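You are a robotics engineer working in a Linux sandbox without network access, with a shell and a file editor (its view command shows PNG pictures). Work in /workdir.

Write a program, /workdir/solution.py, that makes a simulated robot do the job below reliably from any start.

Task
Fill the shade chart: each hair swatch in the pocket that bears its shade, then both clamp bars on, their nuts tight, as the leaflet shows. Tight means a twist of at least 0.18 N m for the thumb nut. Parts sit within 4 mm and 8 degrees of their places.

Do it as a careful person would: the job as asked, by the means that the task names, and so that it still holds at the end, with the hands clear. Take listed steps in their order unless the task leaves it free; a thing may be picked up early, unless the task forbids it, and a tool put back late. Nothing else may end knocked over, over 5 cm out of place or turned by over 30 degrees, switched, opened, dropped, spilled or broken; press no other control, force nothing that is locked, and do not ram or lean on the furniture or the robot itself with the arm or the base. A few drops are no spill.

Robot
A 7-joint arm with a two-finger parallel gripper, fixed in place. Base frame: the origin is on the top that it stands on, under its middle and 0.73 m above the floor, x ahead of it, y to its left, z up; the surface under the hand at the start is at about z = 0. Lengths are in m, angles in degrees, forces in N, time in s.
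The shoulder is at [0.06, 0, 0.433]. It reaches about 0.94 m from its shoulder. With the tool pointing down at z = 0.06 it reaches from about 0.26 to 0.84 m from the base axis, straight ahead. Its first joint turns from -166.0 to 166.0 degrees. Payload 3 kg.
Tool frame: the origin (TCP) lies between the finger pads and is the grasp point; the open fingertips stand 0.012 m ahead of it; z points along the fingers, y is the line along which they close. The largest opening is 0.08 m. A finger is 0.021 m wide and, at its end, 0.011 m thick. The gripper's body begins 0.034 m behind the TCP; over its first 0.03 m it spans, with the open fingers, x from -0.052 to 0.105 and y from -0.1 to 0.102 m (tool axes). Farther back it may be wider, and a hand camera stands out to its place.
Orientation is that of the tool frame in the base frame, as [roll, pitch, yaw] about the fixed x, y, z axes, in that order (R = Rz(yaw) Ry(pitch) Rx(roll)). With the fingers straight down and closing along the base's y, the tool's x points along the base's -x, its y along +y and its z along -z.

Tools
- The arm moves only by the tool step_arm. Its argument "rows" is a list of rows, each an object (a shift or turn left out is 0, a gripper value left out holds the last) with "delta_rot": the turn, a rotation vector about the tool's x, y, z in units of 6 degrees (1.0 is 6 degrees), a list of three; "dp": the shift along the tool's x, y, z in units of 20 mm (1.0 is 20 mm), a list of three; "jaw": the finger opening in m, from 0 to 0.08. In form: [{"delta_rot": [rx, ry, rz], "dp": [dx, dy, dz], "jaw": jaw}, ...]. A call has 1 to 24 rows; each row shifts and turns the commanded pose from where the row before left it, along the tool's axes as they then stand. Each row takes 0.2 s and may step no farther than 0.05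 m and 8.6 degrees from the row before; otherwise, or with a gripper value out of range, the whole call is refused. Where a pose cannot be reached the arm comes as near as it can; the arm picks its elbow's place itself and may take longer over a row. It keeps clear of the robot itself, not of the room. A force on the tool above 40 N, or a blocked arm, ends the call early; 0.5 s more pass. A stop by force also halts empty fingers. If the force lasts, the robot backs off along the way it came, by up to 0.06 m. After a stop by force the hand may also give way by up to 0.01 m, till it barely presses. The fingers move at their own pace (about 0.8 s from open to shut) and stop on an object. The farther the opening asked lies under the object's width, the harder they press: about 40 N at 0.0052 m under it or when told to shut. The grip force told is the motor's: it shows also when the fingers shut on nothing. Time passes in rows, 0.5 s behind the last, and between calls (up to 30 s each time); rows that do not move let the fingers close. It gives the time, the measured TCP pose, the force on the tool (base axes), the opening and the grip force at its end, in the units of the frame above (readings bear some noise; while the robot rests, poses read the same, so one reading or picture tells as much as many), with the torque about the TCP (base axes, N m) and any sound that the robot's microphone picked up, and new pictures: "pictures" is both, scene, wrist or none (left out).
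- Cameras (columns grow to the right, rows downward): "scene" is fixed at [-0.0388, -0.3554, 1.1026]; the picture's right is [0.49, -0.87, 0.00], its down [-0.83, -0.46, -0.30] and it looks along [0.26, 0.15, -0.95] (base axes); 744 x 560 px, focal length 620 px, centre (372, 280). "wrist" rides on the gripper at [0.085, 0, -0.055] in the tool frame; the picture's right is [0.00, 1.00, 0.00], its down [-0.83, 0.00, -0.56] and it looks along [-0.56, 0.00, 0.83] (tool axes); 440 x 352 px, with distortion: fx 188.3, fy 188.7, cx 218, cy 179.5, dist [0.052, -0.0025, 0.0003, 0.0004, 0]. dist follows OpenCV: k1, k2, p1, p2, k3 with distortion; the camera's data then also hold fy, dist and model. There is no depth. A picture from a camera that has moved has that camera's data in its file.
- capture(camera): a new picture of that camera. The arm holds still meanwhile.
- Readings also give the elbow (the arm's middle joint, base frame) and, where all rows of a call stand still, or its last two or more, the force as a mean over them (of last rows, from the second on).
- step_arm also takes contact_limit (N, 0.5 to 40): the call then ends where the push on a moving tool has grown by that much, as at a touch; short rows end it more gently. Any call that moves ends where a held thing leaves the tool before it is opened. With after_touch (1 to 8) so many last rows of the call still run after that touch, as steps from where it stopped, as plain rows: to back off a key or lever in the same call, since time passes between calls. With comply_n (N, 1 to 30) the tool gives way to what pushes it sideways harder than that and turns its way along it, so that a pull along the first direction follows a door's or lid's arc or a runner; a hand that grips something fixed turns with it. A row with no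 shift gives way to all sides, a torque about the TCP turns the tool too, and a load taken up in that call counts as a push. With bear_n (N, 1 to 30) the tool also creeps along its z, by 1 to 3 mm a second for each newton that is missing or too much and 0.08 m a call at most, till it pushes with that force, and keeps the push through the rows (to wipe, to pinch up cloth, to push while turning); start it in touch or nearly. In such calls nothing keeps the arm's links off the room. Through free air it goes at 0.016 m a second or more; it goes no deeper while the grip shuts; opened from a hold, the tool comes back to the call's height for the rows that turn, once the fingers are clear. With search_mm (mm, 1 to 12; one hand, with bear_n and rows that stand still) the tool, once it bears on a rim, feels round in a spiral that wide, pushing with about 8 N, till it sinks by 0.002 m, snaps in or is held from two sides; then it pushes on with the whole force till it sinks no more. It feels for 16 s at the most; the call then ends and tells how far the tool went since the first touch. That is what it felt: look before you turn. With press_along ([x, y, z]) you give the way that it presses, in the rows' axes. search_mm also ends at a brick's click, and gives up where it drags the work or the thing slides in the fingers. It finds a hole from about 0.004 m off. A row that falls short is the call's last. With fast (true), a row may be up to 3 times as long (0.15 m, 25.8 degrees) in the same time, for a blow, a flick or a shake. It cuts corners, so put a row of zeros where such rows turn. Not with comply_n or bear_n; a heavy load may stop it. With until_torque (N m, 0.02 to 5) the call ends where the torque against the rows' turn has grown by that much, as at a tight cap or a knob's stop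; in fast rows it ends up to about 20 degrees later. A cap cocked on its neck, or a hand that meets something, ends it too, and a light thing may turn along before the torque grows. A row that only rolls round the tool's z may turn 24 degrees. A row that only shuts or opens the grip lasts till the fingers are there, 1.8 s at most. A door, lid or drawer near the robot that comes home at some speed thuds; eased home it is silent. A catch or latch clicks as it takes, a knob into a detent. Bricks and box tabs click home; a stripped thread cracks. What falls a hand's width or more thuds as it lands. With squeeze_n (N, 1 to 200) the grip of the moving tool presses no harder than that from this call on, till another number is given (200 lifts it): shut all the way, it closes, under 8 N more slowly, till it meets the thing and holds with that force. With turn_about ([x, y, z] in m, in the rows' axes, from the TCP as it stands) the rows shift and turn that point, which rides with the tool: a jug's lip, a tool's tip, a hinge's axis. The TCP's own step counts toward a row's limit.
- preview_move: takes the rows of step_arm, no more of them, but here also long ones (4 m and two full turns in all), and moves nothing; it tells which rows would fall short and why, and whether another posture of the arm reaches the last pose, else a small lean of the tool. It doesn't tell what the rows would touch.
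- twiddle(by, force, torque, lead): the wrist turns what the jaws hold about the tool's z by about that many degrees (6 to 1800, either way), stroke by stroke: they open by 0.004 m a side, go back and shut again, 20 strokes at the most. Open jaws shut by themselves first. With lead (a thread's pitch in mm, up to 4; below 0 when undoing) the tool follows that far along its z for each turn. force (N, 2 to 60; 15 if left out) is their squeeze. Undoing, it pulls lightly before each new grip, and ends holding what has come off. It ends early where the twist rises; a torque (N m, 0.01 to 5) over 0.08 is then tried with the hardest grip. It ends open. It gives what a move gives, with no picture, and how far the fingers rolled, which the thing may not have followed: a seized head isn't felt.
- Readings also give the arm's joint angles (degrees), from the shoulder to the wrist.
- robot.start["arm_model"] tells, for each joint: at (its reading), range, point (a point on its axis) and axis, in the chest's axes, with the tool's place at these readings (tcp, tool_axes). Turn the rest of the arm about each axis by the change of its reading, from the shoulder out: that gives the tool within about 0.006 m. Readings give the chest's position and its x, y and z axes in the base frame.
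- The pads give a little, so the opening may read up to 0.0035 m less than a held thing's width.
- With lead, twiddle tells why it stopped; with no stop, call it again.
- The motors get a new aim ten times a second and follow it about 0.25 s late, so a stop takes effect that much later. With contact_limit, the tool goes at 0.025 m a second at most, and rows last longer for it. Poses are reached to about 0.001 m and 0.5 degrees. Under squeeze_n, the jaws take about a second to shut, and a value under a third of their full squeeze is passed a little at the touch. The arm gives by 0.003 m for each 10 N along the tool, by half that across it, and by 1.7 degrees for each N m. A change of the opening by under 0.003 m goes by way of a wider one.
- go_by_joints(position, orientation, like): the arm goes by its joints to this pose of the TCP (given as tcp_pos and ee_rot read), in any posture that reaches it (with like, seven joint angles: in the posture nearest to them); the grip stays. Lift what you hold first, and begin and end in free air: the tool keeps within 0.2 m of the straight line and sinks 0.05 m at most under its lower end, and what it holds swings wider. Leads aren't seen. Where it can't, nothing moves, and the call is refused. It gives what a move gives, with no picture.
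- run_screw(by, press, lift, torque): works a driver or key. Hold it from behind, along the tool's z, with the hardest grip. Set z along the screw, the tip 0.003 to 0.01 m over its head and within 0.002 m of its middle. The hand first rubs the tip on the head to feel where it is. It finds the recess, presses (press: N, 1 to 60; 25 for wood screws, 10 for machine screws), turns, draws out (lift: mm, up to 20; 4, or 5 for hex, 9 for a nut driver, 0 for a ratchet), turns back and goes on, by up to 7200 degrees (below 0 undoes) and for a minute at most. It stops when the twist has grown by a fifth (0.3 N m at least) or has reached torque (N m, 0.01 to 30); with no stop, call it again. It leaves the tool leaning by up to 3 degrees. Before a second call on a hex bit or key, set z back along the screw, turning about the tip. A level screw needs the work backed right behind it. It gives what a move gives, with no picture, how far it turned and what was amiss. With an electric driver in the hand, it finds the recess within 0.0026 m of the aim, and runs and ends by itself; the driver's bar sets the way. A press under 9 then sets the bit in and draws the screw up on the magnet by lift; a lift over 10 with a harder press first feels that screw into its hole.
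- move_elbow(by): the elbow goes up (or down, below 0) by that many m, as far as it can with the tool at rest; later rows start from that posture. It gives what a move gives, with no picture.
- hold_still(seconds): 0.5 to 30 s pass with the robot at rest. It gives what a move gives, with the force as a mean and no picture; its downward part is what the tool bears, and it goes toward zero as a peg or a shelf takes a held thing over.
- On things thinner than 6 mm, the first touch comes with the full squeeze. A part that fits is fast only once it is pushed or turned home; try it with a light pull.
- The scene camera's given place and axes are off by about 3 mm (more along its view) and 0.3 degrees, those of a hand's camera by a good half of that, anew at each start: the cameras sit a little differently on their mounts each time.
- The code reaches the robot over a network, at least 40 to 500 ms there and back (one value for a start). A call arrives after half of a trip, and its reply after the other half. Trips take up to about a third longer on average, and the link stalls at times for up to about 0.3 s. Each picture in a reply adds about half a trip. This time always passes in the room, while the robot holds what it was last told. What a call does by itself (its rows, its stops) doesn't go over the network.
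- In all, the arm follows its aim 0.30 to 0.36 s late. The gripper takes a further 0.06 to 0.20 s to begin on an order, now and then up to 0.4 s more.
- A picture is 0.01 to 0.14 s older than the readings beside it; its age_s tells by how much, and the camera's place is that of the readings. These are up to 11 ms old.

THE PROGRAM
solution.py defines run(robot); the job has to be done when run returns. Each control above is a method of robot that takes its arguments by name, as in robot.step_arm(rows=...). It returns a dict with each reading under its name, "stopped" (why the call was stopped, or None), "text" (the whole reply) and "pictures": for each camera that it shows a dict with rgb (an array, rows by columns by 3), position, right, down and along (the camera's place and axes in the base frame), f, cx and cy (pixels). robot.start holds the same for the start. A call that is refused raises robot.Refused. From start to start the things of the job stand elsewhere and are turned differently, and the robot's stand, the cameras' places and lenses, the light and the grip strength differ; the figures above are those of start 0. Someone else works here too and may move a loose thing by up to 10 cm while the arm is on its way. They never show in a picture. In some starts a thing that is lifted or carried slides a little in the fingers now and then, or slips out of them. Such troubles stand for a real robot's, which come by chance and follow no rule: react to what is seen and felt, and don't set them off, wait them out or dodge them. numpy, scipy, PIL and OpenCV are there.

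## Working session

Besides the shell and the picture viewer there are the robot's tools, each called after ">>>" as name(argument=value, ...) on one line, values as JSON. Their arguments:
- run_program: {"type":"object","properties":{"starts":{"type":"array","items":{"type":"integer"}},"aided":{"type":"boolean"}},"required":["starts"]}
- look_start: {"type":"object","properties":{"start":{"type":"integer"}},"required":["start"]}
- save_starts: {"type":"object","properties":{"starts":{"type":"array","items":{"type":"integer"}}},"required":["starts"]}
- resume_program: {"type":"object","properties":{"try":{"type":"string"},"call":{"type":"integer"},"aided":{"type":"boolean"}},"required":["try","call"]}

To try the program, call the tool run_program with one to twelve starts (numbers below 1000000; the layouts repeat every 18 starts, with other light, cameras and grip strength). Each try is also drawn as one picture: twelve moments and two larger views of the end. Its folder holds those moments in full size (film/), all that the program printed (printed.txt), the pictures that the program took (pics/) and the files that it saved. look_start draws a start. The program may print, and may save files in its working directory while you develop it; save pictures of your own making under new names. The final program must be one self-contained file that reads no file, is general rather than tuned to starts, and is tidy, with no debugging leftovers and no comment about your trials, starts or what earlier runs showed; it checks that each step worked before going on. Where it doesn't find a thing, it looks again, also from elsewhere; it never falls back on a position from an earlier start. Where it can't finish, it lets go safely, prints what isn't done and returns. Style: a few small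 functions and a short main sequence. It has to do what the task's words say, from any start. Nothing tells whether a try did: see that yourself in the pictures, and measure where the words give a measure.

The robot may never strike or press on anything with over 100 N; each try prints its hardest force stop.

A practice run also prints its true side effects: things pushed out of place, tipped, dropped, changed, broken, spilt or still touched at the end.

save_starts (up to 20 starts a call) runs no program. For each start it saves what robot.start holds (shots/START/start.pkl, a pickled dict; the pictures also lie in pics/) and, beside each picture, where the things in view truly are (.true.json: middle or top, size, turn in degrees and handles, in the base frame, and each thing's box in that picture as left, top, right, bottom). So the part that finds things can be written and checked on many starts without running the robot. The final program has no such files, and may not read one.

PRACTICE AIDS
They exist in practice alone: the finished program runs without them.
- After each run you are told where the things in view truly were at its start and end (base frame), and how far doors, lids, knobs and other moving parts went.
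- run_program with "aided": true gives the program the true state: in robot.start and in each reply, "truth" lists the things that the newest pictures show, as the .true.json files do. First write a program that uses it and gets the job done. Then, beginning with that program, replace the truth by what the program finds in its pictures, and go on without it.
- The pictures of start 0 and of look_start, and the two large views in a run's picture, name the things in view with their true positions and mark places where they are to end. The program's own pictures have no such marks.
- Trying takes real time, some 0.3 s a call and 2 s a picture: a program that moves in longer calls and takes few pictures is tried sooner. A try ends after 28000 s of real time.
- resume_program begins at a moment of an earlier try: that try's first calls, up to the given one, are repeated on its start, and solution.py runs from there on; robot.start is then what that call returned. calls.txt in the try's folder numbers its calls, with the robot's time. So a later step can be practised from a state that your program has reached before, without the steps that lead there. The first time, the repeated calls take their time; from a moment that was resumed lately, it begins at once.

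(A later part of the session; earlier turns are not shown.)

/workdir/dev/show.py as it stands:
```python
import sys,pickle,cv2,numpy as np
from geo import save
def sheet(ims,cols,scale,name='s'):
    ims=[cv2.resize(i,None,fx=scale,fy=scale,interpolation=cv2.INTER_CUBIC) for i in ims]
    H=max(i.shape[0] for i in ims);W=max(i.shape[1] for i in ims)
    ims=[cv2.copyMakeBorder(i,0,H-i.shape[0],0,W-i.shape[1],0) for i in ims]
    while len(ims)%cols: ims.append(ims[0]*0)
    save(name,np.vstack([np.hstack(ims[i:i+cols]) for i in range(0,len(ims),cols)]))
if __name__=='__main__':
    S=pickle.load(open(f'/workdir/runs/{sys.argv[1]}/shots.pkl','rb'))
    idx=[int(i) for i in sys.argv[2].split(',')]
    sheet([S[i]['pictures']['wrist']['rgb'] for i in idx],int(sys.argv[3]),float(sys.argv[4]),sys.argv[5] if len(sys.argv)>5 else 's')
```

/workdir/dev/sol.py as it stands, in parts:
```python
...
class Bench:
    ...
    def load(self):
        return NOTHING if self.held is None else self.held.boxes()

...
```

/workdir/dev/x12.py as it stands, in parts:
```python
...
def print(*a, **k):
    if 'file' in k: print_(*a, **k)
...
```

```bash
cd /workdir; cat dev/src/e_job.py
```

```text
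# ---------------------------------------------------------------- picking up and setting down

@dataclass(eq=False)
class Grip:
    """A hand pose in a part's frame, the opening to come with, the part's width there and how far it may be off."""
    pose: np.ndarray
    opening: float
    width: float
    play: float = 0.003


def tips(x, height, heading, lean):
    """The hand pose whose lowest fingertip corner stands at this height; lengths in mm."""
    angle = np.radians(lean)
    return hand_pose(x * MM, 0, (height + 12 * np.cos(angle) + 10.5 * abs(np.sin(angle))) * MM, heading, lean)


LEANS = (0, 15, 30, -15, -30)
FITTING = {'swatch': [Grip(tips(x, height, 0, lean), opening, 0.018) for opening in (0.03, 0.024)
                      for lean, x, height in ((20, 13, 5.2), (25, 12.3, 5.5), (30, 11.7, 6), (10, 14, 5.8), (38, 10.3, 7.5))],
           'bar': [Grip(tips(x, 2, 0, lean), 0.028, 0.016) for x in (0, 30, 60, 90) for lean in (10, 20, 30, 40)],
           'nut': [Grip(tips(0, 3.5, 0, lean), opening, 0.026) for opening in (0.04, 0.033) for lean in (20, 30, 10, 40)]}
MOVING = {'swatch': [Grip(tips(x, height, heading, lean), opening, width) for x, height, headings, opening, width in (
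              (0, 6, (0, 180), 0.027, 0.018), (-28, 3, (90, -90), 0.08, 0.07),
              (0, 13.5, (0, 180), 0.025, 0.018), (-44, 3, (0, 180), 0.036, 0.027)) for lean in LEANS for heading in headings],
          'bar': [Grip(tips(x, 2, 0, lean), 0.028, 0.016) for x in (0, 30, -30, 60, -60, 90, -90) for lean in (0, 20, 40)],
          'nut': [Grip(tips(0, height, 0, lean), 0.035, 0.026) for height in (4, 13) for lean in LEANS]}
ROLLING = {'swatch': [Grip(tips(-28, 3, heading, -25), 0.08, 0.07) for heading in (90, -90)],
           'nut': [Grip(tips(0, 4, 0, -25), 0.042, 0.026)]}
FETCHING = {kind: [Grip(tips(x, height, heading + skew, lean), opening, 0.021, 0.011)
                   for height, (x, skew, opening) in sorted(itertools.product(heights, ways), key=lambda way: way[0] + abs(way[1][1]) / 5)
                   for lean in (*LEANS, 40, -40) for heading in (0, 180)]
            for kind, heights, ways in (
                ('swatch', (2, 5, 8, 11), ((-42, 0, 0.04), (0, 0, 0.034), (-42, 0, 0.034), (-33, 0, 0.032), (0, 0, 0.027),
                                           (0, 30, 0.034), (0, -30, 0.034), (-42, 35, 0.05), (-42, -35, 0.05))),
                ('bar', (1, 4), [(x, 0, 0.032) for x in (0, 30, -30, 60, -60, 90, -90)]),
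                ('nut', (2, 5, 8, 11), ((0, 0, 0.042), (0, 0, 0.036))))}
TURNS = {'swatch': [0], 'bar': [0, 180], 'nut': range(0, 360, 15)}


def turned(part, grip):
    """The poses in which a part looks the same, those with the least roll of the hand first."""
    turns = (0, 180) if (part.kind, part.quarters) == ('nut', 1) else TURNS[part.kind]
    return sorted((part.pose @ level(heading=turn) for turn in turns), key=lambda pose: abs(polar(pose @ grip.pose)[3]))


def grip_slack(bench, pose, grip, others, brush=0.):
    """The room for gripping a part at this pose, if the fingers may brush the other things by so much."""
    room = 3 * (clearance(pose @ grip.pose @ fingers(grip.opening), others) + brush) - 0.002
    return room if room < 0 else min(room, bench.access(pose @ grip.pose, grip.opening))


def choose_grip(bench, part, grips, brush=0.):
    """The grip with the most room and the part's pose for it, or None; grips come with the room they have elsewhere."""
    others = bench.low_things(but=part)
    options = ((grip, pose, room) for grip, room in grips if room > 0 for pose in turned(part, grip))
    best = roomiest(options, lambda option: min(option[2], grip_slack(bench, option[1], option[0], others, brush)))
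    return best and best[:2]


def pick(bench, part, grip, pose):
    """Grips a part that lies at the pose."""
    arm, goal = bench.arm, pose @ grip.pose
    bench.go(raised(goal, 0.018), grip.opening)
    arm.trim(raised(goal, 0.018))
    arm.lower(goal[2, 3], 5, 0.005)
    if arm.pose[2, 3] > goal[2, 3] + 0.001 + grip.play / 2:
        raise bench.shun(goal, 'the fingers met something on the way down')
    arm.grip(0, picture=True, squeeze_n=200)
    width = arm.gap
    note('gripped', width)  #DBG
    if abs(width - grip.width + 0.001) > grip.play:
        arm.grip(grip.opening)
        raise Setback(f'the fingers closed to {width / MM:.0f} mm')
    lying = level(*arm.pose[:2, 3], pose[2, 3], heading_of(arm.pose) - heading_of(grip.pose)) @ level(-grip.pose[0, 3])
    bench.loose.remove(part)
    bench.held = replace(part, pose=between(arm.pose, lying), quarters=0)


def measure_hold(bench):
    """Finds where between the fingers the part has been gripped, and keeps the picture of its top."""
    held, view = bench.held, bench.view()
    shift = slide(view, held.kind, view.tool @ held.pose, 0.004)
    note('slide', None if shift is None else shift * 1e3, truth_gap(Part(held.kind, view.tool @ held.pose @ level(shift or 0))))  #DBG
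    if shift is None:
        raise Setback('its edge does not show between the fingers')
    held.pose = held.pose @ level(shift)
    held.face = face_of(view, view.tool @ held.pose)


def release(bench):
    """Opens just enough to let go, and gives the part that was held."""
    part, bench.held = bench.held, None
    bench.arm.grip(min(bench.arm.gap + 0.0045, 0.08))
    return part


def free_spots(bench):
    """Places on the table with their headings, those near the hand and pointing away from the robot first."""
    spots = [(from_polar(azimuth, radius, 0, 0, 0)[:2, 3], azimuth, turn) for azimuth in range(-120, 121, 3)
             for radius in np.arange(0.3, 0.55, 0.025) for turn in range(-90, 91, 30)]
    spots.sort(key=lambda spot: np.linalg.norm(spot[0] - bench.arm.pose[:2, 3]) + 0.001 * abs(spot[2]))
    return (level(*place, 0, azimuth + turn) for place, azimuth, turn in spots if bench.table.find_simplex(place) >= 0)


def park(bench, next_grip=None, roll=0, margin=0.01):
    """Sets the held part down where the next grip has room, rolled by an angle about the line between the fingers."""
    arm, held, low = bench.arm, bench.held, bench.low_things()
    axis = level(z=0.009, heading=heading_of(np.linalg.inv(held.pose)))
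    hold = Grip(axis @ twist(turn=(0, roll, 0)) @ np.linalg.inv(held.pose @ axis), min(arm.gap + 0.005, 0.08), arm.gap)

    def slack(spot):
        room = clearance(spot @ SHAPES[held.kind], low) - margin
        for grip in (next_grip or FITTING[held.kind][0], hold):
            room = room if room < 0 else min(room, grip_slack(bench, spot, grip, low))
        return room if room < 0 else min(room, bench.access(spot @ hold.pose, hold.opening, bench.load()))
    spot = roomiest(free_spots(bench), slack)
    if spot is None:
        raise Setback('there is no room to set it down')
    bench.go(raised(spot @ hold.pose, 0.025))
    arm.lower(arm.aim[2, 3] - clearance(arm.aim @ fingers(arm.gap), TABLE), 3)
    bench.check_hold()
    part = release(bench)
    part.pose = spot
    bench.loose.append(part)
    return part


def anywhere(grips):
    return [(grip, PLENTY) for grip in grips]


def make_room(bench, part, next_grip=None):
    """Moves a part that is hard to get at to a free spot, or else the neighbour that is in the way."""
    for other in sorted(bench.loose, key=lambda other: (other is not part, clearance(other.boxes(), part.boxes())))[:3]:
        found = choose_grip(bench, other, anywhere(MOVING[other.kind]))
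        if found:
            note('move', other.kind, MOVING[other.kind].index(found[0]), other is part)  #DBG
            pick(bench, other, *found)
            return park(bench, next_grip if other is part else None)
    raise Setback('there is no room for the fingers')


def set_upright(bench, part):
    """Rolls a part that lies on its side or its top, a quarter turn at a time."""
    found = choose_grip(bench, part, anywhere(ROLLING[part.kind]))
    if not found:
        return make_room(bench, part, ROLLING[part.kind][0])
    grip, pose = found
    for _ in range(part.quarters):
        pick(bench, part, grip, pose)
        part = park(bench, grip, 80)
        pose = part.pose


def topple(bench, bar):
    """Rolls over a bar that stands on its side between the fingers: one pad pushes it and draws its face up."""
    arm = bench.arm
    hold = between(bar.pose, arm.aim)
    touch = bar.pose @ level(y=0.013) @ tips(hold[0, 3] / MM, 10, heading_of(hold), polar(arm.aim)[4])
    arm.follow(line(arm.aim, raised(arm.aim, touch[2, 3] - arm.aim[2, 3]), 0.005))
    arm.grip(0.04)
    over = level(*0.025 * bar.pose[:2, 1], 0.013) @ touch
    arm.follow(line(arm.aim, touch, 0.004) + line(touch, over, 0.002))


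def fetch(bench, stray):
    """Brings a part that has fallen askew or onto something to a free spot on the table."""
    grips = [(grip, 5 * clearance(stray.pose @ grip.pose @ fingers(grip.opening), TABLE)) for grip in FETCHING[stray.kind]]
    found = choose_grip(bench, stray, grips) or choose_grip(bench, stray, grips, 0.004)
    if not found:
        raise Setback('there is no room for the fingers where it has fallen')
    grip, pose = found
    note('fetch', FETCHING[stray.kind].index(grip), grip.pose[:3, 3] * 1e3, polar(pose @ grip.pose))  #DBG
    bench.loose.append(stray)
    pick(bench, stray, grip, pose)
    squared = hand_pose(*grip.pose[:3, 3], round(heading_of(grip.pose) / 180) * 180, polar(grip.pose)[4])
    bench.held.pose, width = np.linalg.inv(squared), bench.arm.gap
    part = park(bench, margin=0.025)
    if part.kind == 'bar' and width < 0.013:
        topple(bench, part)


def recover(bench, seat):
    """Frees the hand and finds the loose parts anew. A part that doesn't show, or keeps failing, is fetched."""
    doubted, arcs = seat.setbacks % 2 == 0, 1
    for _ in range(4):
        try:
            if arcs > 2:
                bench.unwind()
            if bench.held is not None:
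                park(bench)
            views = [view for arc in ARCS[:arcs] for view in bench.look_around(*arc)]
            bench.loose = bench.sightings(views)
            part = bench.part_for(seat)
            if part and not doubted:
                return
            doubted, bench.loose = False, [other for other in bench.loose if other is not part]
            fetch(bench, bench.find_fallen(seat, views))
        except Setback as setback:
            print(f'{seat.name}: {setback}')
            note('SETBACK in recover', seat.name, setback)  #DBG
            arcs += 1


# ---------------------------------------------------------------- fitting

HOVER = {'swatch': 0.024, 'bar': 0.032, 'nut': 0.022}
DEPTH = {'swatch': 0.0012, 'bar': 0.0015, 'nut': 0.008}


def look_at(bench, part):
    """Looks at a part from close by, and gives it as it lies now."""
    azimuth, radius = polar(part.pose @ hand_pose(0, 0, 0, 0))[:2]
    heading = heading_of(turned(part, FITTING[part.kind][0])[0])
    spot = part.pose[:2, 3]
    viewpoints = [level(*spot, 0, heading) @ hand_pose(0.04, 0, 0.1, 0, 15),
                  from_polar(azimuth, max(radius + 0.06, 0.34), 0.1, 0, 30),
                  *(level(*spot, 0, azimuth + roll) @ hand_pose(0.02, 0, z, 0, 0) for z in (0.12, 0.2) for roll in (0, 90, -90, 180))]
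    for pose in itertools.islice((pose for pose in viewpoints if bench.slack(pose, 0.04, passing=True) >= PLENTY), 2):
        view = bench.look(pose)
        bars = [refit_bar(view, bench.tint, other) or other for other in bench.loose if other.kind == 'bar']
        seen = [other for other in bench.sightings([view], bars) if other not in bench.loose
                and (other.kind == 'bar' or apart(other.pose, part.pose) < 0.09)]
        bench.loose = distinct(seen + bench.loose)
        for other in seen:
            if other.kind == part.kind and apart(other.pose, part.pose) < 0.02:
                note('seen', other.kind, other.pose[:2, 3] * 1e3, heading_of(other.pose), other.score, truth_gap(other))  #DBG
                return other
    raise Setback('it does not lie where it was seen')


def seat_for(bench, seat, grip, pose):
    """The hand pose that puts a part, held at this pose in the hand, in its seat, and the room there."""
    load = pose @ SHAPES[seat.kind]

    def slack(goal):
        room = bench.slack(goal, grip.width + 0.005, load)
        return room if room < 0 else min(room, bench.access(raised(goal, HOVER[seat.kind]), grip.width, load))
    goal = roomiest((place @ np.linalg.inv(pose) for place in turned(seat, grip)[:5]), slack)
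    return goal, -1 if goal is None else slack(goal)


def insert(bench, seat, grip):
    """Carries the held part to its seat and puts it in."""
    arm, held = bench.arm, bench.held
    goal, _ = seat_for(bench, seat, grip, held.pose)
    if goal is None:
        raise Setback('there is no room at its place')
    above = raised(goal, HOVER[seat.kind])
    view = bench.look(above)
    note('carried', arm.gap, likeness(view, held.face, view.tool @ held.pose, 0.5), likeness(view, held.face, view.tool @ held.pose, 6))  #DBG
    if seat.kind == 'swatch' and likeness(view, held.face, view.tool @ held.pose, 0.5) < 0.5:
        raise Setback('it has shifted between the fingers')
    arm.trim(above)
    bench.check_hold()
    arm.lower(goal[2, 3] - 0.002, 10)
    bench.check_hold()
    note('lowered', (arm.pose[:3, 3] - goal[:3, 3]) @ bench.chart[:3, :3] * 1e3, arm.reply['wrist_force'])  #DBG
    if arm.pose[2, 3] > goal[2, 3] + DEPTH[seat.kind]:
        arm.feel_in(4, 10)
        note('felt', (arm.pose[:3, 3] - goal[:3, 3]) @ bench.chart[:3, :3] * 1e3, str(arm.reply['stopped'])[:60])  #DBG
    if arm.pose[2, 3] > goal[2, 3] + DEPTH[seat.kind] + 0.001:
        raise Setback('it did not go in')


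def check_seat(bench, seat, grip):
    """Lets go of the part in the seat and looks at it; one that does not sit right is gripped again."""
    arm, part = bench.arm, release(bench)
    pose = arm.pose @ part.pose
    part.pose = level(*pose[:2, 3], seat.pose[2, 3], heading_of(pose))
    if seat.kind == 'swatch':
        view = bench.look(bench.way_up(arm.aim, arm.gap)[0])
        note('sits', likeness(view, part.face, seat.pose, 2), likeness(view, part.face, seat.pose, 6))  #DBG
        sits = likeness(view, part.face, seat.pose, 2) > 0.4
    else:
        sits = bar_sits(bench.look(bench.chart @ hand_pose(*OVER_CHART[0])), bench.tint, seat.pose)
    if not sits:
        bench.loose.append(part)
        pick(bench, part, grip, part.pose)
        raise Setback('it does not sit right')


def make_ready(bench, seat):
    """Looks at the seat's part and clears what hinders; gives it with the grip for fitting it and its pose for that."""
    for _ in range(5):
        if bench.held is not None:
            park(bench)
        if bench.part_for(seat) is None:
            raise Setback('it is not to be seen')
        part = look_at(bench, bench.part_for(seat))
        if seat.kind == 'swatch' and part is not bench.part_for(seat):
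            continue
        if part.quarters:
            set_upright(bench, part)
            continue
        grips = ((grip, seat_for(bench, seat, grip, np.linalg.inv(grip.pose))[1]) for grip in FITTING[part.kind])
        found = choose_grip(bench, part, grips)
        if found:
            note('grip', FITTING[part.kind].index(found[0]), polar(found[0].pose)[4], found[0].pose[0, 3], found[0].opening)  #DBG
            return part, *found
        make_room(bench, part)
    raise Setback('it cannot be brought to lie ready')


def fit(bench, seat):
    part, grip, pose = make_ready(bench, seat)
    pick(bench, part, grip, pose)
    measure_hold(bench)
    insert(bench, seat, grip)
    if seat.kind == 'nut':
        release(bench)
    else:
        check_seat(bench, seat, grip)
    bench.empty.remove(seat)
    bench.filled.append(seat)


def fill(bench, seats):
    """Brings the right parts to those of the seats that are empty. After a setback, a seat waits for the others."""
    waiting = [seat for seat in seats if seat in bench.empty]
    while waiting:
        seat = waiting.pop(0)
        note('=====', seat.name)  #DBG
        try:
            fit(bench, seat)
        except Setback as setback:
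            print(f'{seat.name}: {setback}')
            note('SETBACK', seat.name, setback)  #DBG
            seat.setbacks += 1
            if seat.setbacks > 7:
                raise Setback(f'{seat.name} could not be fitted') from setback
            recover(bench, seat)
            waiting.append(seat)


def fill_pockets(bench, seats):
    """Fills the far row and then the near one, and looks whether every swatch is still in its pocket."""
    for _ in range(3):
        fill(bench, seats[:6])
        fill(bench, seats[6:])
        views = bench.look_over_chart()
        gone = [seat for seat in seats if not loop_shows(views, bench.tint, seat)]
        note('gone', [seat.name for seat in gone])  #DBG
        if not gone:
            return
        bench.filled, bench.empty = [seat for seat in seats if seat not in gone], gone + bench.empty
    raise Setback('the swatches do not stay in their pockets')


# ---------------------------------------------------------------- tightening

TIGHT, FIRM = 0.22, 0.3
LEAST_TURN, USUAL_TURN, MOST_TURN = 1400, 2400, 4000


def on_nut(seat, heading, lean):
    return level(*seat.pose[:3, 3], heading) @ tips(0, 4.5, 0, lean)


def stroke_range(bench, seat, lean):
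    """The hand's headings between which it can swing round a nut at this lean."""
    azimuth = polar(seat.pose @ hand_pose(0, 0, 0, 0))[0]

    def fits(way, angle):
        return bench.slack(on_nut(seat, azimuth + way * angle, lean), 0.036) > 0.002
    return [azimuth + way * max(itertools.takewhile(partial(fits, way), range(0, 91, 5)), default=0) for way in (1, -1)]


def swing(arm, seat, lean, heading, step):
    """The poses of a swing round the nut from where the hand is; the first stands still, for the fingers to move."""
    now = heading_of(arm.aim)
    now = polar(arm.aim)[0] + wrapped(now - polar(arm.aim)[0])
    return [arm.aim, *(on_nut(seat, at, lean) for at in np.linspace(now, heading, int(abs(heading - now) / step) + 2)[1:])]


def pull_tight(arm, poses):
    """Turns the nut on step by step with the hardest grip, till it is firm; gives the most twist borne twice running."""
    idle, before, most = arm.reply['ft_torque'][2], 0, 0
    arm.grip(0, squeeze_n=200)
    for pose in poses:
        arm.follow([pose])
        borne = arm.reply['ft_torque'][2] - idle
        note('twist', round(borne, 2))  #DBG
        before, most = borne, max(most, min(before, borne))
        if most > FIRM:
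            break
    return most


def tighten(bench, seat):
    """Screws a nut that stands on its stud down, by strokes about the stud's axis with a light grip, and pulls it tight."""
    arm = bench.arm
    lean, first, last = max(((lean, *stroke_range(bench, seat, lean)) for lean in (0, 10, 20, 30, 40)),
                            key=lambda stroke: stroke[1] - stroke[2] - 2 * stroke[0])
    note('range', lean, first, last)  #DBG
    to, middle = partial(swing, arm, seat, lean), (first + last) / 2
    arm.follow([arm.aim, *line(arm.aim, on_nut(seat, middle, lean), 0.003)], 0.036)
    arm.trim(on_nut(seat, middle, lean))
    turned, resists, tight, twists = 0, False, False, []
    while not tight and turned < MOST_TURN and first > last:
        arm.follow(to(first, 20), 0.035, fast=True)
        if resists or turned > USUAL_TURN:
            twists.append(pull_tight(arm, to(last, 3)[1:21]))
            resists, tight = twists[-1] > TIGHT, twists[-1] > FIRM or sum(borne > TIGHT for borne in twists) >= 3
        else:
            resists = not arm.follow(to(last, 8), 0, squeeze_n=12, until_torque=0.13)
        turned += wrapped(first - heading_of(arm.aim) - 90) + 90
        note('stroke', round(turned), resists, tight, arm.gap)  #DBG
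        if arm.gap < 0.02:
            break
    arm.follow(to(middle, 8), 0.035)
    if not tight or turned < LEAST_TURN:
        raise Setback(f'the {seat.name} ' + ('is stuck before it is down' if tight else 'does not get tight'))


# ---------------------------------------------------------------- the job

def withdraw(bench):
    """Sets down what the hand still holds, and takes the hand clear of everything."""
    arm = bench.arm
    with suppress(Setback):
        if bench.held is not None:
            park(bench)
    with suppress(Setback):
        if bench.held is not None:
            arm.lower(0.015, 3)
            release(bench)
        bench.go(from_polar(polar(arm.aim)[0], 0.38, 0.3, 0, 0))


def run(robot):
    bench, tight = Bench(robot), 0
    try:
        bench.study()
        pockets, bars, studs = ([seat for seat in bench.empty if seat.kind == kind] for kind in SHAPES)
        fill_pockets(bench, pockets)
        fill(bench, bars)
        for stud in studs:
            fill(bench, [stud])
            tighten(bench, stud)
            tight += 1
        print('The chart is filled, both bars are on and both nuts are tight.')
    except Setback as trouble:
        missing = ', '.join(seat.name for seat in bench.empty) if bench.empty or bench.filled else 'all parts'
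        print(f'Not done, because {trouble}. Not fitted: {missing or "none"}. Nuts not tight: {2 - tight}.')
    withdraw(bench)
```

```bash
cd /workdir; ls runs | tail -40; cat dev/f.sh; cat dev/dbg.py; cat dev/x14.py; cat dev/x12.py
```

```text
021_start21
021_start22
021_start23
021_start24
021_start28
021_start34
021_start7
022_start18
022_start19
022_start20
022_start21
022_start22
022_start23
022_start24
022_start28
022_start34
022_start7
023_start18
023_start25
023_start27
023_start28
023_start29
023_start30
023_start31
023_start32
023_start33
023_start35
023_start37
023_start38
024_start28
024_start39
024_start40
024_start41
024_start42
024_start44
024_start45
024_start52
025_start44
026_start44
027_start41
# usage: f.sh run from to [width]
awk -v a=$2 -v b=$3 '{n=substr($0,2,4)+0} n>=a&&n<=b' ../runs/$1/log.txt | grep -v "\] go " | sed 's/np.float64//g; s/array//g; s/ hair swatch//g; s/  */ /g' | cut -c1-${4:-170}


import pickle, time, traceback
np.set_printoptions(suppress=True, precision=2, linewidth=220)
_S = {'n': 0, 'clock': 0, 'log': [], 'truth': None, 'file': None}
def note(*a):
    if _S['file'] is None: return
    print(f"[{_S['n']:4d} {_S['clock']:6.1f}]", *[round(float(x), 4) if isinstance(x, (float, np.floating)) else x for x in a], file=_S['file'], flush=True)
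def truth_gap(part):
    best = None
    for t in _S['truth'] or []:
        if part.kind in t['name']:
            sw = part.kind == 'swatch'
            P = level(*t['centre'][:2], 0, t['yaw'] + (90 if sw else 0)) @ level(.028 if sw else 0)
            if best is None or apart(P, part.pose) < best[0]:
                e = between(P, part.pose); best = (apart(P, part.pose), t['name'], (e[:2, 3] * 1e3).round(1), round(heading_of(e), 1))
    return best and best[1:]
class _Spy:
    def __init__(self, robot): self._r = robot; self.start = robot.start; self.Refused = robot.Refused
    def __getattr__(self, name):
        def call(**k):
            try: r = getattr(self._r, name)(**k)
            finally: _S['n'] += 1
            _S['clock'] = r.get('clock', _S['clock'])
            if r.get('truth'): _S['truth'] = r['truth']
            c = dict(r)
            if c.get('pictures'): c['pictures'] = {n: {a: b for a, b in p.items() if a != 'rgb'} for n, p in c['pictures'].items()}
            _S['log'].append((_S['n'], name, k, c))
            if name == 'preview_move' and 'every row is in reach' not in r['text']: note('PREVIEW', r['text'][:200].replace('\n', ' '))
            if r.get('sound') or 'sound' in r['text']: note('SOUND', [l for l in r['text'].split('\n') if 'sound' in l])
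            return r
        return call
_run = run
_Bench_init = Bench.__init__
def _init(self, robot): _Bench_init(self, robot); _S['bench'] = self
Bench.__init__ = _init
def run(robot):
    _S['file'] = open('log.txt', 'w'); t = time.time()
    try: _run(_Spy(robot))
    except Exception: note(traceback.format_exc()); print(traceback.format_exc()[-300:])
    finally:
        note('END real', time.time() - t, 'cpu', time.process_time())
        b = _S.get('bench')
        pickle.dump({'log': _S['log'], 'bench': b and {k: ([vars(p) if isinstance(p, Part) else p for p in v] if isinstance(v, list) else v) for k, v in vars(b).items() if k not in ('arm', 'held', 'table')}}, open('log.pkl', 'wb'))


def _run(robot):
    bench = Bench(robot); arm = bench.arm
    bench.study()
    def state(p):
        arm.grip(arm.gap, picture=True)
        t = min((t for t in arm.reply['truth'] if 'bar' in t['name']), key=lambda t: np.linalg.norm(t['centre'][:2] - p.pose[:2, 3]))
        return t, Part('bar', level(*t['centre'][:2], 0, t['yaw']))
    bar = min((p for p in bench.loose if p.kind == 'bar'), key=lambda p: p.pose[1, 3])
    pick(bench, bar, *choose_grip(bench, bar, anywhere(MOVING['bar'])))
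    bar = park(bench, margin=0.03)
    for k in range(10):
        t, now = state(bar); print(k, t['centre'], t['yaw'], t['tilt'], end=' | ')
        bench.loose.remove(bar); bar = now; bench.loose.append(bar)
        found = choose_grip(bench, bar, anywhere(MOVING['bar']))
        if not found: break
        grip, pose = found
        bench.go(pose @ grip.pose, 0.028)
        if t['centre'][2] > 0.007:
            print('topple'); bar.pose = pose; topple(bench, bar)
        else:
            h, push, rise = [(8, .03, .016), (9, .045, .016), (6, .04, .02), (10, .03, .014)][k % 4]; print('raise', h, push, rise)
            s = (-1) ** k
            hold = between(pose, arm.aim)
            touch = pose @ level(y=0.011 * s) @ tips(hold[0, 3] / MM, h, heading_of(hold), polar(arm.aim)[4])
            arm.follow(line(arm.aim, raised(arm.aim, touch[2, 3] - arm.aim[2, 3]), 0.005)); arm.grip(0.04)
            arm.follow(line(arm.aim, touch, 0.004) + line(touch, level(*s * push * pose[:2, 1], rise) @ touch, 0.002))
        arm.follow(line(arm.aim, raised(arm.aim, .04), .02))


# stress harness: parts are let go on the way, to try the recovery
print_ = print
def print(*a, **k):
    if 'file' in k: print_(*a, **k)
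_call = Arm.call
def call(self, control, **k):
    rng = _S.get('rng')
    if _S.get('drop') and control == 'step_arm' and len(k['rows']) >= 11:
        rows = k['rows']; i = int(rng.integers(max(5, len(rows) * .45), len(rows) - 4))
        rows[i]['jaw'] = min(self.gap + .012, .08); rows[i + 2]['jaw'] = 0; _S['drop'] = False
        note('DROP', i, len(rows))
    return _call(self, control, **k)
Arm.call = call
_insert = insert
def insert(bench, seat, grip):
    rng = _S.setdefault('rng', np.random.default_rng(int(abs(bench.chart[0, 3]) * 1e7)))
    _S['drop'] = seat.setbacks == 0 and rng.random() < {'swatch': .3, 'bar': .5, 'nut': .5}[seat.kind]
    try: _insert(bench, seat, grip)
    finally: _S['drop'] = False
_recover = recover
def recover(bench, seat):
    note('RECOVER', seat.name, seat.setbacks)
    if _S['clock'] > 2600 or time.time() - _S.setdefault('t0', time.time()) > 4200: raise KeyError('time')
    if seat.setbacks > 3: raise KeyError('stuck')
    _recover(bench, seat)
    note('RECOVERED', seat.name, bench.part_for(seat) and (bench.part_for(seat).quarters, truth_gap(bench.part_for(seat))))
def tighten(bench, seat): pass
```

```bash
cd /workdir; for d in runs/024_*; do echo $d; grep -n "SETBACK" $d/log.txt | cut -c1-150; done
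```

```text
runs/024_start28
60:[  97  197.8] SETBACK swatch 3 it has slipped out of the fingers
100:[ 165  343.9] SETBACK swatch 4 it has slipped out of the fingers
140:[ 232  495.2] SETBACK swatch 5 it has slipped out of the fingers
158:[ 255  543.7] SETBACK swatch 6 it has slipped out of the fingers
234:[ 374  787.1] SETBACK swatch 6 it has slipped out of the fingers
286:[ 456  941.9] SETBACK swatch 7 it has slipped out of the fingers
309:[ 496 1018.1] SETBACK in recover swatch 7 the fingers closed to 0 mm
336:[ 546 1118.0] SETBACK in recover swatch 7 the fingers met something on the way down
371:[ 619 1269.5] SETBACK in recover swatch 7 there is no room to set it down
373:[ 621 1302.1] SETBACK in recover swatch 7 it has slipped out of the fingers
384:[ 633 1323.4] SETBACK swatch 8 it has slipped out of the fingers
432:[ 704 1474.7] SETBACK swatch 11 it has slipped out of the fingers
455:[ 735 1544.6] SETBACK swatch 7 it is not to be seen
525:[ 844 1753.3] SETBACK swatch 7 it has shifted between the fingers
597:[ 949 1950.5] SETBACK near nut it has slipped out of the fingers
runs/024_start39
29:[  47   98.2] SETBACK swatch 1 it has slipped out of the fingers
84:[ 129  273.4] SETBACK swatch 4 it has slipped out of the fingers
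136:[ 219  476.1] SETBACK swatch 6 it has slipped out of the fingers
159:[ 258  561.9] SETBACK in recover swatch 6 the fingers closed to 0 mm
259:[ 436  962.9] SETBACK swatch 7 it has slipped out of the fingers
348:[ 570 1226.7] SETBACK swatch 12 it has slipped out of the fingers
402:[ 652 1403.0] SETBACK far bar it has slipped out of the fingers
442:[ 717 1546.3] SETBACK near bar it has slipped out of the fingers
506:[ 815 1758.8] SETBACK far nut it has slipped out of the fingers
runs/024_start40
108:[ 168  372.0] SETBACK swatch 6 it has slipped out of the fingers
252:[ 374  827.6] SETBACK near bar it has slipped out of the fingers
304:[ 463 1034.8] SETBACK far nut it has slipped out of the fingers
354:[ 544 1207.5] SETBACK near nut it has slipped out of the fingers
runs/024_start41
29:[  47  100.0] SETBACK swatch 1 it has slipped out of the fingers
82:[ 129  278.6] SETBACK swatch 3 it has slipped out of the fingers
105:[ 169  367.2] SETBACK in recover swatch 3 the fingers closed to 0 mm
136:[ 223  507.6] SETBACK swatch 4 it did not go in
169:[ 270  622.7] SETBACK swatch 6 it did not go in
251:[ 400  884.5] SETBACK swatch 7 it has slipped out of the fingers
275:[ 434  953.7] SETBACK swatch 8 it has slipped out of the fingers
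340:[ 535 1164.2] SETBACK swatch 11 it has slipped out of the fingers
380:[ 603 1307.6] SETBACK swatch 12 it has slipped out of the fingers
390:[ 615 1326.5] SETBACK swatch 7 it is not to be seen
503:[ 807 1753.3] SETBACK far bar it has slipped out of the fingers
548:[ 884 1915.5] SETBACK far bar it does not lie where it was seen
580:[ 942 2041.8] SETBACK far bar it does not lie where it was seen
592:[ 960 2080.7] SETBACK far bar it does not lie where it was seen
runs/024_start42
29:[  49  107.9] SETBACK swatch 1 it has slipped out of the fingers
61:[  97  217.7] SETBACK in recover swatch 1 it is nowhere to be seen
98:[ 159  376.2] SETBACK in recover swatch 1 it is nowhere to be seen
142:[ 241  585.2] SETBACK in recover swatch 1 it is nowhere to be seen
288:[ 465 1044.2] SETBACK swatch 9 it has slipped out of the fingers
397:[ 649 1426.6] SETBACK far bar it has slipped out of the fingers
437:[ 713 1563.7] SETBACK near bar it has slipped out of the fingers
488:[ 801 1743.0] SETBACK near bar it has slipped out of the fingers
540:[ 884 1910.5] SETBACK far nut it has slipped out of the fingers
591:[ 968 2083.2] SETBACK near nut it has slipped out of the fingers
runs/024_start44
51:[  85  186.1] SETBACK swatch 3 the arm did not get there: None
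77:[ 109  186.1] SETBACK in recover swatch 3 there is no room to get there
102:[ 133  186.1] SETBACK in recover swatch 3 there is no room to get there
135:[ 165  186.1] SETBACK in recover swatch 3 there is no room to get there
168:[ 197  186.1] SETBACK in recover swatch 3 there is no room to get there
195:[ 221  186.1] SETBACK swatch 4 there is no room to get there
229:[ 276  408.5] SETBACK swatch 6 the fingers closed to 0 mm
339:[ 438  737.2] SETBACK swatch 10 it has slipped out of the fingers
359:[ 469  796.2] SETBACK in recover swatch 10 the robot refused a move: row 7 steps farther than a row can; nothing moved
384:[ 512  884.4] SETBACK in recover swatch 10 the robot refused a move: row 7 steps farther than a row can; nothing moved
416:[ 573 1012.8] SETBACK in recover swatch 10 the robot refused a move: row 7 steps farther than a row can; nothing moved
448:[ 637 1146.3] SETBACK in recover swatch 10 the robot refused a move: row 7 steps farther than a row can; nothing moved
478:[ 676 1226.5] SETBACK swatch 10 it does not lie where it was seen
498:[ 706 1287.1] SETBACK in recover swatch 10 the robot refused a move: row 7 steps farther than a row can; nothing moved
523:[ 750 1380.2] SETBACK in recover swatch 10 the robot refused a move: row 7 steps farther than a row can; nothing moved
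555:[ 813 1509.9] SETBACK in recover swatch 10 the robot refused a move: row 7 steps farther than a row can; nothing moved
587:[ 874 1634.1] SETBACK in recover swatch 10 the robot refused a move: row 7 steps farther than a row can; nothing moved
592:[ 879 1648.7] SETBACK swatch 10 it does not lie where it was seen
612:[ 909 1704.7] SETBACK in recover swatch 10 the robot refused a move: row 7 steps farther than a row can; nothing moved
637:[ 953 1791.7] SETBACK in recover swatch 10 the robot refused a move: row 7 steps farther than a row can; nothing moved
669:[1017 1921.7] SETBACK in recover swatch 10 the robot refused a move: row 7 steps farther than a row can; nothing moved
701:[1081 2056.7] SETBACK in recover swatch 10 the robot refused a move: row 7 steps farther than a row can; nothing moved
706:[1086 2073.9] SETBACK swatch 10 it does not lie where it was seen
runs/024_start45
53:[  77  156.6] SETBACK swatch 3 it has slipped out of the fingers
111:[ 172  359.4] SETBACK swatch 5 it has slipped out of the fingers
147:[ 236  506.6] SETBACK swatch 6 the fingers closed to 0 mm
182:[ 296  640.8] SETBACK swatch 5 the arm cannot reach there
281:[ 457  992.5] SETBACK swatch 9 it has slipped out of the fingers
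381:[ 616 1313.4] SETBACK far bar it has slipped out of the fingers
421:[ 681 1454.5] SETBACK near bar it has slipped out of the fingers
485:[ 779 1661.6] SETBACK far nut it has slipped out of the fingers
513:[ 813 1734.0] SETBACK near nut it has slipped out of the fingers
536:[ 852 1807.2] SETBACK in recover near nut the fingers closed to 0 mm
runs/024_start52
29:[  48  106.3] SETBACK swatch 1 it has slipped out of the fingers
99:[ 161  362.8] SETBACK swatch 4 it has slipped out of the fingers
151:[ 247  553.2] SETBACK swatch 6 it has slipped out of the fingers
313:[ 498 1087.1] SETBACK far bar it has slipped out of the fingers
386:[ 612 1339.5] SETBACK near nut it has slipped out of the fingers
402:[ 633 1382.6] SETBACK near nut its edge does not show between the fingers
```

```bash
cd /workdir/dev; sh f.sh 024_start42 45 330 | grep -v PREVIEW | head -60; echo; sh f.sh 024_start45 236 300 | head -40; grep -n -i "force\|stop" ../runs/024_start45/calls.txt | head
```

```text
[ 47 103.7] gripped 0.0169
[ 47 103.7] slide 1.2 ('black', ([ 0., -0.]), (-0.9))
[ 48 103.7] DROP 9 14
[ 49 107.9] SETBACK swatch 1 it has slipped out of the fingers
[ 49 107.9] RECOVER swatch 1 1
[ 73 159.8] stray swatch 1 0.5482 [389.61 84.72 17.27] -20.4705 ('black', ([ 3.7, -4.8]), (-6.5))
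[ 81 177.0] stray swatch 1 0.3629 [390.84 88.86 12.12] -14.6792 ('black', ([ 3.9, -0.4]), (-0.7))
[ 81 177.0] stray swatch 1 0.3407 [389.95 91. 12.13] -12.9181 ('black', ([2.5, 1.4]), (1.1))
[ 89 195.1] stray swatch 1 0.325 [389.91 88.09 12.4 ] -16.4485 ('black', ([ 3.2, -1.4]), (-2.4))
[ 89 195.1] stray swatch 1 0.2855 [389.76 90.92 12.1 ] -13.0208 ('black', ([2.3, 1.3]), (1.0))
[ 97 217.7] stray swatch 1 0.3059 [390.62 88.15 12.12] -16.0484 ('black', ([ 3.8, -1.2]), (-2.0))
[ 97 217.7] SETBACK in recover swatch 1 it is nowhere to be seen
[ 135 306.0] stray swatch 1 0.5591 [387.81 87.82 12.11] -16.0874 ('black', ([ 1.2, -2.2]), (-2.1))
[ 143 325.9] stray swatch 1 0.3473 [320.25 91.28 7.82] 179.9669 ('black', ([-65.2, -15.2]), (-166.0))
[ 143 325.9] stray swatch 1 0.3499 [389.38 91.16 12.1 ] -12.6155 ('black', ([1.9, 1.4]), (1.4))
[ 151 349.8] stray swatch 1 0.327 [389.7 88.25 14.52] -16.2735 ('black', ([ 2.9, -1.3]), (-2.3))
[ 151 349.8] stray swatch 1 0.2902 [389.74 91.17 12.14] -12.6234 ('black', ([2.3, 1.5]), (1.4))
[ 159 376.2] stray swatch 1 0.2913 [389.63 88.08 12.1 ] -16.5854 ('black', ([ 2.9, -1.5]), (-2.6))
[ 159 376.2] SETBACK in recover swatch 1 it is nowhere to be seen
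[ 159 376.2] UNWIND [ 2.6 5.5 16. 150.7 -2.7 43.6 1.7] [(18.953310545499786), -8, 0, 152, 0, 36, 0]
[ 217 506.4] stray swatch 1 0.6253 [387.17 91.12 15.3 ] -12.5975 ('black', ([-0.2, 0.9]), (1.4))
[ 225 528.7] stray swatch 1 0.3957 [390.46 88.48 12.08] -15.8512 ('black', ([ 3.6, -0.9]), (-1.9))
[ 225 528.7] stray swatch 1 0.3652 [390.15 91.97 12.11] -11.2715 ('black', ([2.5, 2.4]), (2.7))
[ 233 556.2] stray swatch 1 0.3195 [389.93 89.96 15.63] -13.5189 ('black', ([2.7, 0.4]), (0.5))
[ 233 556.2] stray swatch 1 0.2992 [390.12 91.02 12.16] -13.0681 ('black', ([2.7, 1.5]), (0.9))
[ 241 585.2] stray swatch 1 0.2997 [390.66 88.32 12.11] -15.8865 ('black', ([ 3.9, -1. ]), (-1.9))
[ 241 585.2] SETBACK in recover swatch 1 it is nowhere to be seen
[ 241 585.2] UNWIND [ 2.4 5. 16.3 150.7 -2.4 44.3 1.7] [(18.898934046841937), -8, 0, 152, 0, 36, 0]
[ 297 702.9] stray swatch 1 0.6142 [388.31 87.09 16.45] -17.3076 ('black', ([ 1.9, -2.8]), (-3.3))
[ 306 722.8] stray swatch 1 0.4333 [388.54 88.24 12.74] -16.4735 ('black', ([ 1.8, -1.6]), (-2.5))
[ 306 722.8] fetch 28 [-42. 0. 20.] [ 19.43 0.3 0.03 -35.9 -8.39]
[ 311 736.1] gripped 0.0268
[ 315 748.6] RECOVERED swatch 1 (0, ('black', ([-3.3, -0.4]), (-1.0)))
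[ 315 748.6] ===== swatch 2
[ 318 756.6] seen swatch [ 314.57 -293.04] -36.0 0.987 ('brown', ([-0.9, 1.1]), (-0.0))
[ 318 756.6] grip 0 20.0 0.013 0.03
[ 324 765.2] gripped 0.017
[ 324 765.2] slide 1.1 ('brown', ([ 0.4, -0.2]), (-0.9))
[ 326 770.3] carried 0.017 0.974 0.974
[ 329 776.2] lowered [ 0.43 -0.52 0. ] [3.3, 1.6, 1.5]

[ 236 506.6] SETBACK swatch 6 the fingers closed to 0 mm
[ 236 506.6] RECOVER swatch 6 1
[ 248 526.7] RECOVERED swatch 6 (1, ('orange', ([-0.4, -1.4]), (11.4)))
[ 248 526.7] ===== swatch 3
[ 252 545.4] seen swatch [370.11 282.09] 43.25 0.9889 ('gold', ([-54.3, -1.2]), (179.2))
[ 258 557.5] gripped 0.0688
[ 269 581.9] gripped 0.0698
[ 275 599.0] seen swatch [360.87 299.55] 27.75 0.9883 ('gold', ([-0.6, -0.7]), (-3.2))
[ 275 599.0] grip 0 20.0 0.013 0.03
[ 279 606.3] gripped 0.0169
[ 279 606.3] slide -0.0 ('gold', ([-0.2, 0.4]), (-2.3))
[ 281 611.4] carried 0.0169 0.9914 0.9914
[ 284 617.3] lowered [ 0.73 0.44 -0. ] [-0.5, -0.2, 6.6]
[ 287 621.9] sits 0.9397 0.9397
[ 287 621.9] ===== swatch 5
[ 290 630.2] seen swatch [ 379.44 -357.85] -51.5 0.9323 ('grey', ([-28.5, 28.5]), (86.5))
[ 295 640.8] gripped 0.0693
[ 296 640.8] PREVIEW would fall short: row 11, 12, 13, 14 (row 11: joint 5 at its end (1 is at the shoulder); short by 0.007 m and 13.0 degrees; no clear posture reaches 
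[ 296 640.8] SETBACK swatch 5 the arm cannot reach there
[ 296 640.8] RECOVER swatch 5 2
```

```bash
cd /workdir/dev; python - <<'E'
import pickle
L=pickle.load(open('../runs/024_start45/log.pkl','rb'))['log']
for n,name,k,c in L:
    s=c.get('stopped')
    if s and 'contact' not in str(s) and 'touch' not in str(s): print(n,name,str(s)[:160],c.get('tcp_pos'),c.get('wrist_force'))
E
```

```text
51 step_arm stopped in row 14: the force on the tool changed by as much as was asked; the commanded pose now lies on the row's line, as far along as the tool got [0.3426, -0.3143, 0.014] [-0.3, -0.9, -0.2]
64 step_arm stopped in row 13: the force on the tool changed by as much as was asked; the commanded pose now lies on the row's line, as far along as the tool got [0.3871, 0.0404, 0.0303] [-0.6, 0.0, 0.2]
120 step_arm stopped in row 17: the force on the tool changed by as much as was asked; the commanded pose now lies on the row's line, as far along as the tool got [0.344, 0.2557, 0.0231] [0.3, 0.6, 1.0]
146 step_arm stopped in row 15: the force on the tool changed by as much as was asked; the commanded pose now lies on the row's line, as far along as the tool got [0.3265, -0.3309, 0.0279] [-0.1, 0.8, -0.3]
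213 step_arm stopped in row 15: the force on the tool changed by as much as was asked; the commanded pose now lies on the row's line, as far along as the tool got [0.3503, -0.3218, 0.0233] [-0.4, 0.1, 0.1]
261 step_arm stopped in row 11: the force on the tool changed by as much as was asked; the commanded pose now lies on the row's line, as far along as the tool got [0.3284, 0.2713, 0.0164] [-0.2, -0.2, 0.0]
272 step_arm stopped in row 11: the force on the tool changed by as much as was asked; the commanded pose now lies on the row's line, as far along as the tool got [0.335, 0.2867, 0.0169] [0.0, -1.2, 1.6]
299 step_arm stopped in row 14: the force on the tool changed by as much as was asked; the commanded pose now lies on the row's line, as far along as the tool got [0.3425, -0.3134, 0.0184] [-0.6, 0.0, -0.4]
343 step_arm stopped in row 10: the force on the tool changed by as much as was asked; the commanded pose now lies on the row's line, as far along as the tool got [0.3494, -0.3209, 0.0231] [0.7, -0.1, 0.4]
370 step_arm stopped in row 13: the force on the tool changed by as much as was asked; the commanded pose now lies on the row's line, as far along as the tool got [0.3548, -0.147, 0.029] [-0.9, -0.1, 0.5]
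385 step_arm stopped in row 11: the force on the tool changed by as much as was asked; the commanded pose now lies on the row's line, as far along as the tool got [0.3831, -0.3956, 0.0172] [0.1, 0.2, 0.2]
401 step_arm stopped in row 13: the force on the tool changed by as much as was asked; the commanded pose now lies on the row's line, as far along as the tool got [0.3583, -0.109, 0.0306] [0.3, 0.6, 0.9]
418 step_arm stopped in row 13: the force on the tool changed by as much as was asked; the commanded pose now lies on the row's line, as far along as the tool got [0.2909, 0.0968, 0.0308] [0.1, 0.2, 1.1]
432 step_arm stopped in row 15: the force on the tool changed by as much as was asked; the commanded pose now lies on the row's line, as far along as the tool got [0.3573, 0.2677, 0.0254] [0.0, 0.2, 0.6]
443 step_arm stopped in row 13: the force on the tool changed by as much as was asked; the commanded pose now lies on the row's line, as far along as the tool got [0.2832, 0.0593, 0.0303] [-0.1, 1.1, 1.8]
499 step_arm stopped in row 11: the force on the tool changed by as much as was asked; the commanded pose now lies on the row's line, as far along as the tool got [0.3292, 0.297, 0.0254] [0.5, 0.0, 0.9]
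526 step_arm stopped in row 13: the force on the tool changed by as much as was asked; the commanded pose now lies on the row's line, as far along as the tool got [0.2628, -0.0532, 0.0306] [-1.0, 0.0, 1.9]
543 step_arm stopped in row 13: the force on the tool changed by as much as was asked; the commanded pose now lies on the row's line, as far along as the tool got [0.2563, -0.0908, 0.0301] [0.6, 0.5, 1.3]
559 step_arm stopped in row 13: the force on the tool changed by as much as was asked; the commanded pose now lies on the row's line, as far along as the tool got [0.2486, -0.1271, 0.03] [0.6, 0.0, 0.4]
574 step_arm stopped in row 10: the force on the tool changed by as much as was asked; the commanded pose now lies on the row's line, as far along as the tool got [0.2821, 0.2774, 0.017] [0.4, 0.1, -0.5]
658 step_arm stopped in row 8: the force on the tool changed by as much as was asked; the commanded pose now lies on the row's line, as far along as the tool got [0.3809, 0.2402, 0.0259] [0.5, -0.6, -0.5]
721 step_arm stopped in row 13: the force on the tool changed by as much as was asked; the commanded pose now lies on the row's line, as far along as the tool got [0.2369, -0.2434, 0.0147] [-0.6, 0.4, 0.5]
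749 step_arm stopped in row 17: the force on the tool changed by as much as was asked; the commanded pose now lies on the row's line, as far along as the tool got [0.36, -0.0319, 0.0442] [0.4, -0.5, 0.8]
766 step_arm stopped in row 17: the force on the tool passed its limit at 40 N (the readings are from after the stop); the commanded pose is now the measured one [0.262, 0.0168, 0.0476] [0.5, -0.2, 1.1]
801 step_arm stopped in row 10: the force on the tool changed by as much as was asked; the commanded pose now lies on the row's line, as far along as the tool got [0.36, -0.032, 0.0654] [0.3, 0.5, -0.1]
904 step_arm stopped in row 13: the force on the tool changed by as much as was asked; the commanded pose now lies on the row's line, as far along as the tool got [0.338, -0.2503, 0.0195] [-0.5, 0.5, 0.9]
944 step_arm stopped in row 10: the force on the tool changed by as much as was asked; the commanded pose now lies on the row's line, as far along as the tool got [0.257, -0.0131, 0.0654] [0.5, -0.9, -1.6]
```

```bash
cd /workdir/dev; cat q16.py; sh f.sh 024_start45 745 770; python lg.py 024_start42 76,80,96 3 2
```

```text
"""stray finder benchmark on run 021 (drops.pkl) and 022"""
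from lg import *
from sol import *
import time,os
ORDER='black brown gold cream grey orange red pink purple blue teal green'.split()
NOM={'bar':np.float32([0,*PINK]),'nut':np.float32([-.8,*WHITE])}
def kind(t): return ([k for k in SHAPES if k in t['name']]+[None])[0]
def report(p,T):
    c,h=np.array(T['centre']),T['yaw']+(90 if p.kind=='swatch' else 0)
    mid=placed(p.pose,(-.028,0,.009) if p.kind=='swatch' else MIDDLE[p.kind])
    e=level(heading=-h)[:3,:3]@(mid-c)*1e3;dh=(wrapped(heading_of(p.pose)-h)+90)%180-90 if p.kind!='nut' else 0
    return f"{p.score:.2f} {e.round().astype(int)} {dh:.0f}",e,dh
def cases(name):
    R=Run(name);B=R.bench;fs=list(R.files);L=open(R.dir+'/log.txt').read().split('\n')
    b=Bench.__new__(Bench);b.__dict__.update(B);b.filled=[];b.leaflet=newleaf(B)
    view=lambda n:View(R.reply(n),B['mount'])
    V=[view(n) for n in fs[:6]];P=b.sightings(V);b.table=around([b.board[0],*solids(P)],20)
    T0=[t for n in fs[:6] for t in R.by[n][3]['truth'] if kind(t)=='swatch']
    hair={min(T0,key=lambda t:np.linalg.norm(placed(p.pose,(-.028,0,0))[:2]-t['centre'][:2]))['name']:p.colour for p in P if p.kind=='swatch'}
    def part(t):
        k=kind(t);sw=k=='swatch'
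        return Part(k,level(*t['centre'][:2],t['centre'][2]-(.006 if k=='bar' else .009),t['yaw']+90*sw+180*(t['tilt']>135))@level(.028*sw),colour=hair[t['name']] if sw else NOM[k])
    def seated(t):
        x,y,z=placed(np.linalg.inv(b.chart),t['centre'])*1e3
        if kind(t)=='swatch': return any(abs(x+28-px)<4 and abs(y-py)<4 for px,py in POCKETS) and abs(z-19)<2 and t['tilt']<10
        return z>33 and abs(y)<4 and abs(abs(x)-52.5)<4
    def truths(ns):
        D={}
        for n in ns:
            for t in R.by[n][3]['truth']:
                if kind(t): D[t['name'],tuple(np.round(t['centre'],2))]=t
        return list(D.values())
    odd=lambda t:not seated(t) and not(t['centre'][2]<.0095 and t['tilt']<3)
    if name.startswith('021'):
        nall=[int(l[1:5]) for l in L if 'ALL' in l][0];last=[n for n in fs if n>nall];TA=truths(last)
        for d in pickle.load(open(R.dir+'/drops.pkl','rb')):
            T=[t for t in TA if t['name']==d['truth']['name'] and np.linalg.norm(np.array(t['centre'])-d['truth']['centre'])<.003]
            if T and odd(T[0]): yield b,T[0],part(T[0]),[part(t) for t in TA if t is not T[0]],[view(n) for n in last],[view(n) for n in [n for n in fs if n>d['n']][:3] if R.by[n][3]['tcp_pos'][2]<.13 and np.linalg.norm(np.array(R.by[n][3]['tcp_pos'][:2])-T[0]['centre'][:2])<.05]
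    else:
        done=[];r=0
        for i,l in enumerate(L):
            if ' RECOVER ' in l or 'in recover' in l: r=int(l[1:5])
            if '] stray' in l and '] stray' not in prev:
                n1=int(l[1:5]);n2=[int(m[1:5]) for m in L[i+1:] if 'stray' in m or 'SETBACK' in m][0]
                far=[n for n in fs if r<n<=n1];far=[n for n in far if R.by[n][3]['tcp_pos'][2]>.29][:6]+[n for n in far if R.by[n][3]['tcp_pos'][2]<.2][-6:]
                TA=truths(far);w=l.split('stray ')[1].split()
                for T in TA:
                    if (T['name'].split()[0]==ORDER[int(w[1])-1] if w[0]=='swatch' else kind(T)==w[1] and odd(T)) and not any(np.linalg.norm(np.array(T['centre'])-c)<.003 for c in done):
                        done.append(T['centre'])
                        yield b,T,part(T),[part(t) for t in TA if t is not T],[view(n) for n in far],[view(n) for n in fs if n1<n<=n2]
            if any(k in l for k in ('] stray','SETBACK','fetch','RECOVER')): prev=l
if __name__=='__main__':
  for name in sys.argv[1:]:
    for b,T,like,others,far,close in cases(name):
        sup=np.concatenate([b.board,solids(others)]);hid=np.concatenate([b.leaflet,STAND,solids(o for o in others if looks_like(o,like))])
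        if os.environ.get('DULL') and T['name'].split()[0] not in 'black brown cream grey thumb': continue
        f=find_stray(far,b.tint,like,sup,hid,b.table)
        ok=np.linalg.norm(report(f,T)[1][:2])<40
        g=find_stray(far+close,b.tint,like,sup,hid,around((f if ok else like).boxes(),40))
        r,e,dh=report(g,T)
        print(f"{name[2]}/{name[9:]} {T['name'][:6]:6s} z{T['centre'][2]*1e3:.0f} t{T['tilt']} | {f.score:.2f}{'' if ok else ' MISS'} | {len(close)} {r}",'BAD' if np.abs(e[:2]).max()>4.5 or abs(e[2]-(3 if T['tilt']>135 else -1))>4.5 or 12<abs(dh)<(80 if T['tilt']==90 else 99) else '',flush=True)
[ 746 1592.8] carried 0.0155 0.4386 0.8631
[ 749 1600.0] lowered [ 0.1 0.16 -0.5 ] [0.4, -0.5, 0.8]
[ 752 1606.1] ends [[1.0, 0.0], [1.0, 0.0]]
[ 752 1606.1] ===== near bar
[ 755 1611.1] seen bar [351.83 235.63] 8.85 1.0 ('clamp bar', ([-0.2, -0.3]), (-0.2))
[ 755 1611.1] grip 7 40.0 0.03 0.028
[ 761 1620.8] gripped 0.0149
[ 761 1620.8] slide -0.4 ('clamp bar', ([-0., 0.]), (0.0))
[ 763 1625.5] carried 0.0148 0.3238 0.3238
[ 766 1632.2] lowered [-0.06 0.03 -0. ] [0.5, -0.2, 1.1]
[ 769 1638.1] ends [[1.0, 0.0], [1.0, 0.0]]
[ 769 1638.1] ===== far nutTraceback (most recent call last):
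  File "/workdir/dev/lg.py", line 30, in <module>
    ims=[R.rgb(int(n)).copy() for n in sys.argv[2].split(',')]
         ~~~~~^^^^^^^^
  File "/workdir/dev/lg.py", line 15, in rgb
    def rgb(s,n): return s.reply(n)['pictures']['wrist']['rgb']
                         ~~~~~~~~~~~~~~~~~~~~~~^^^^^^^^^
KeyError: 'wrist'
```

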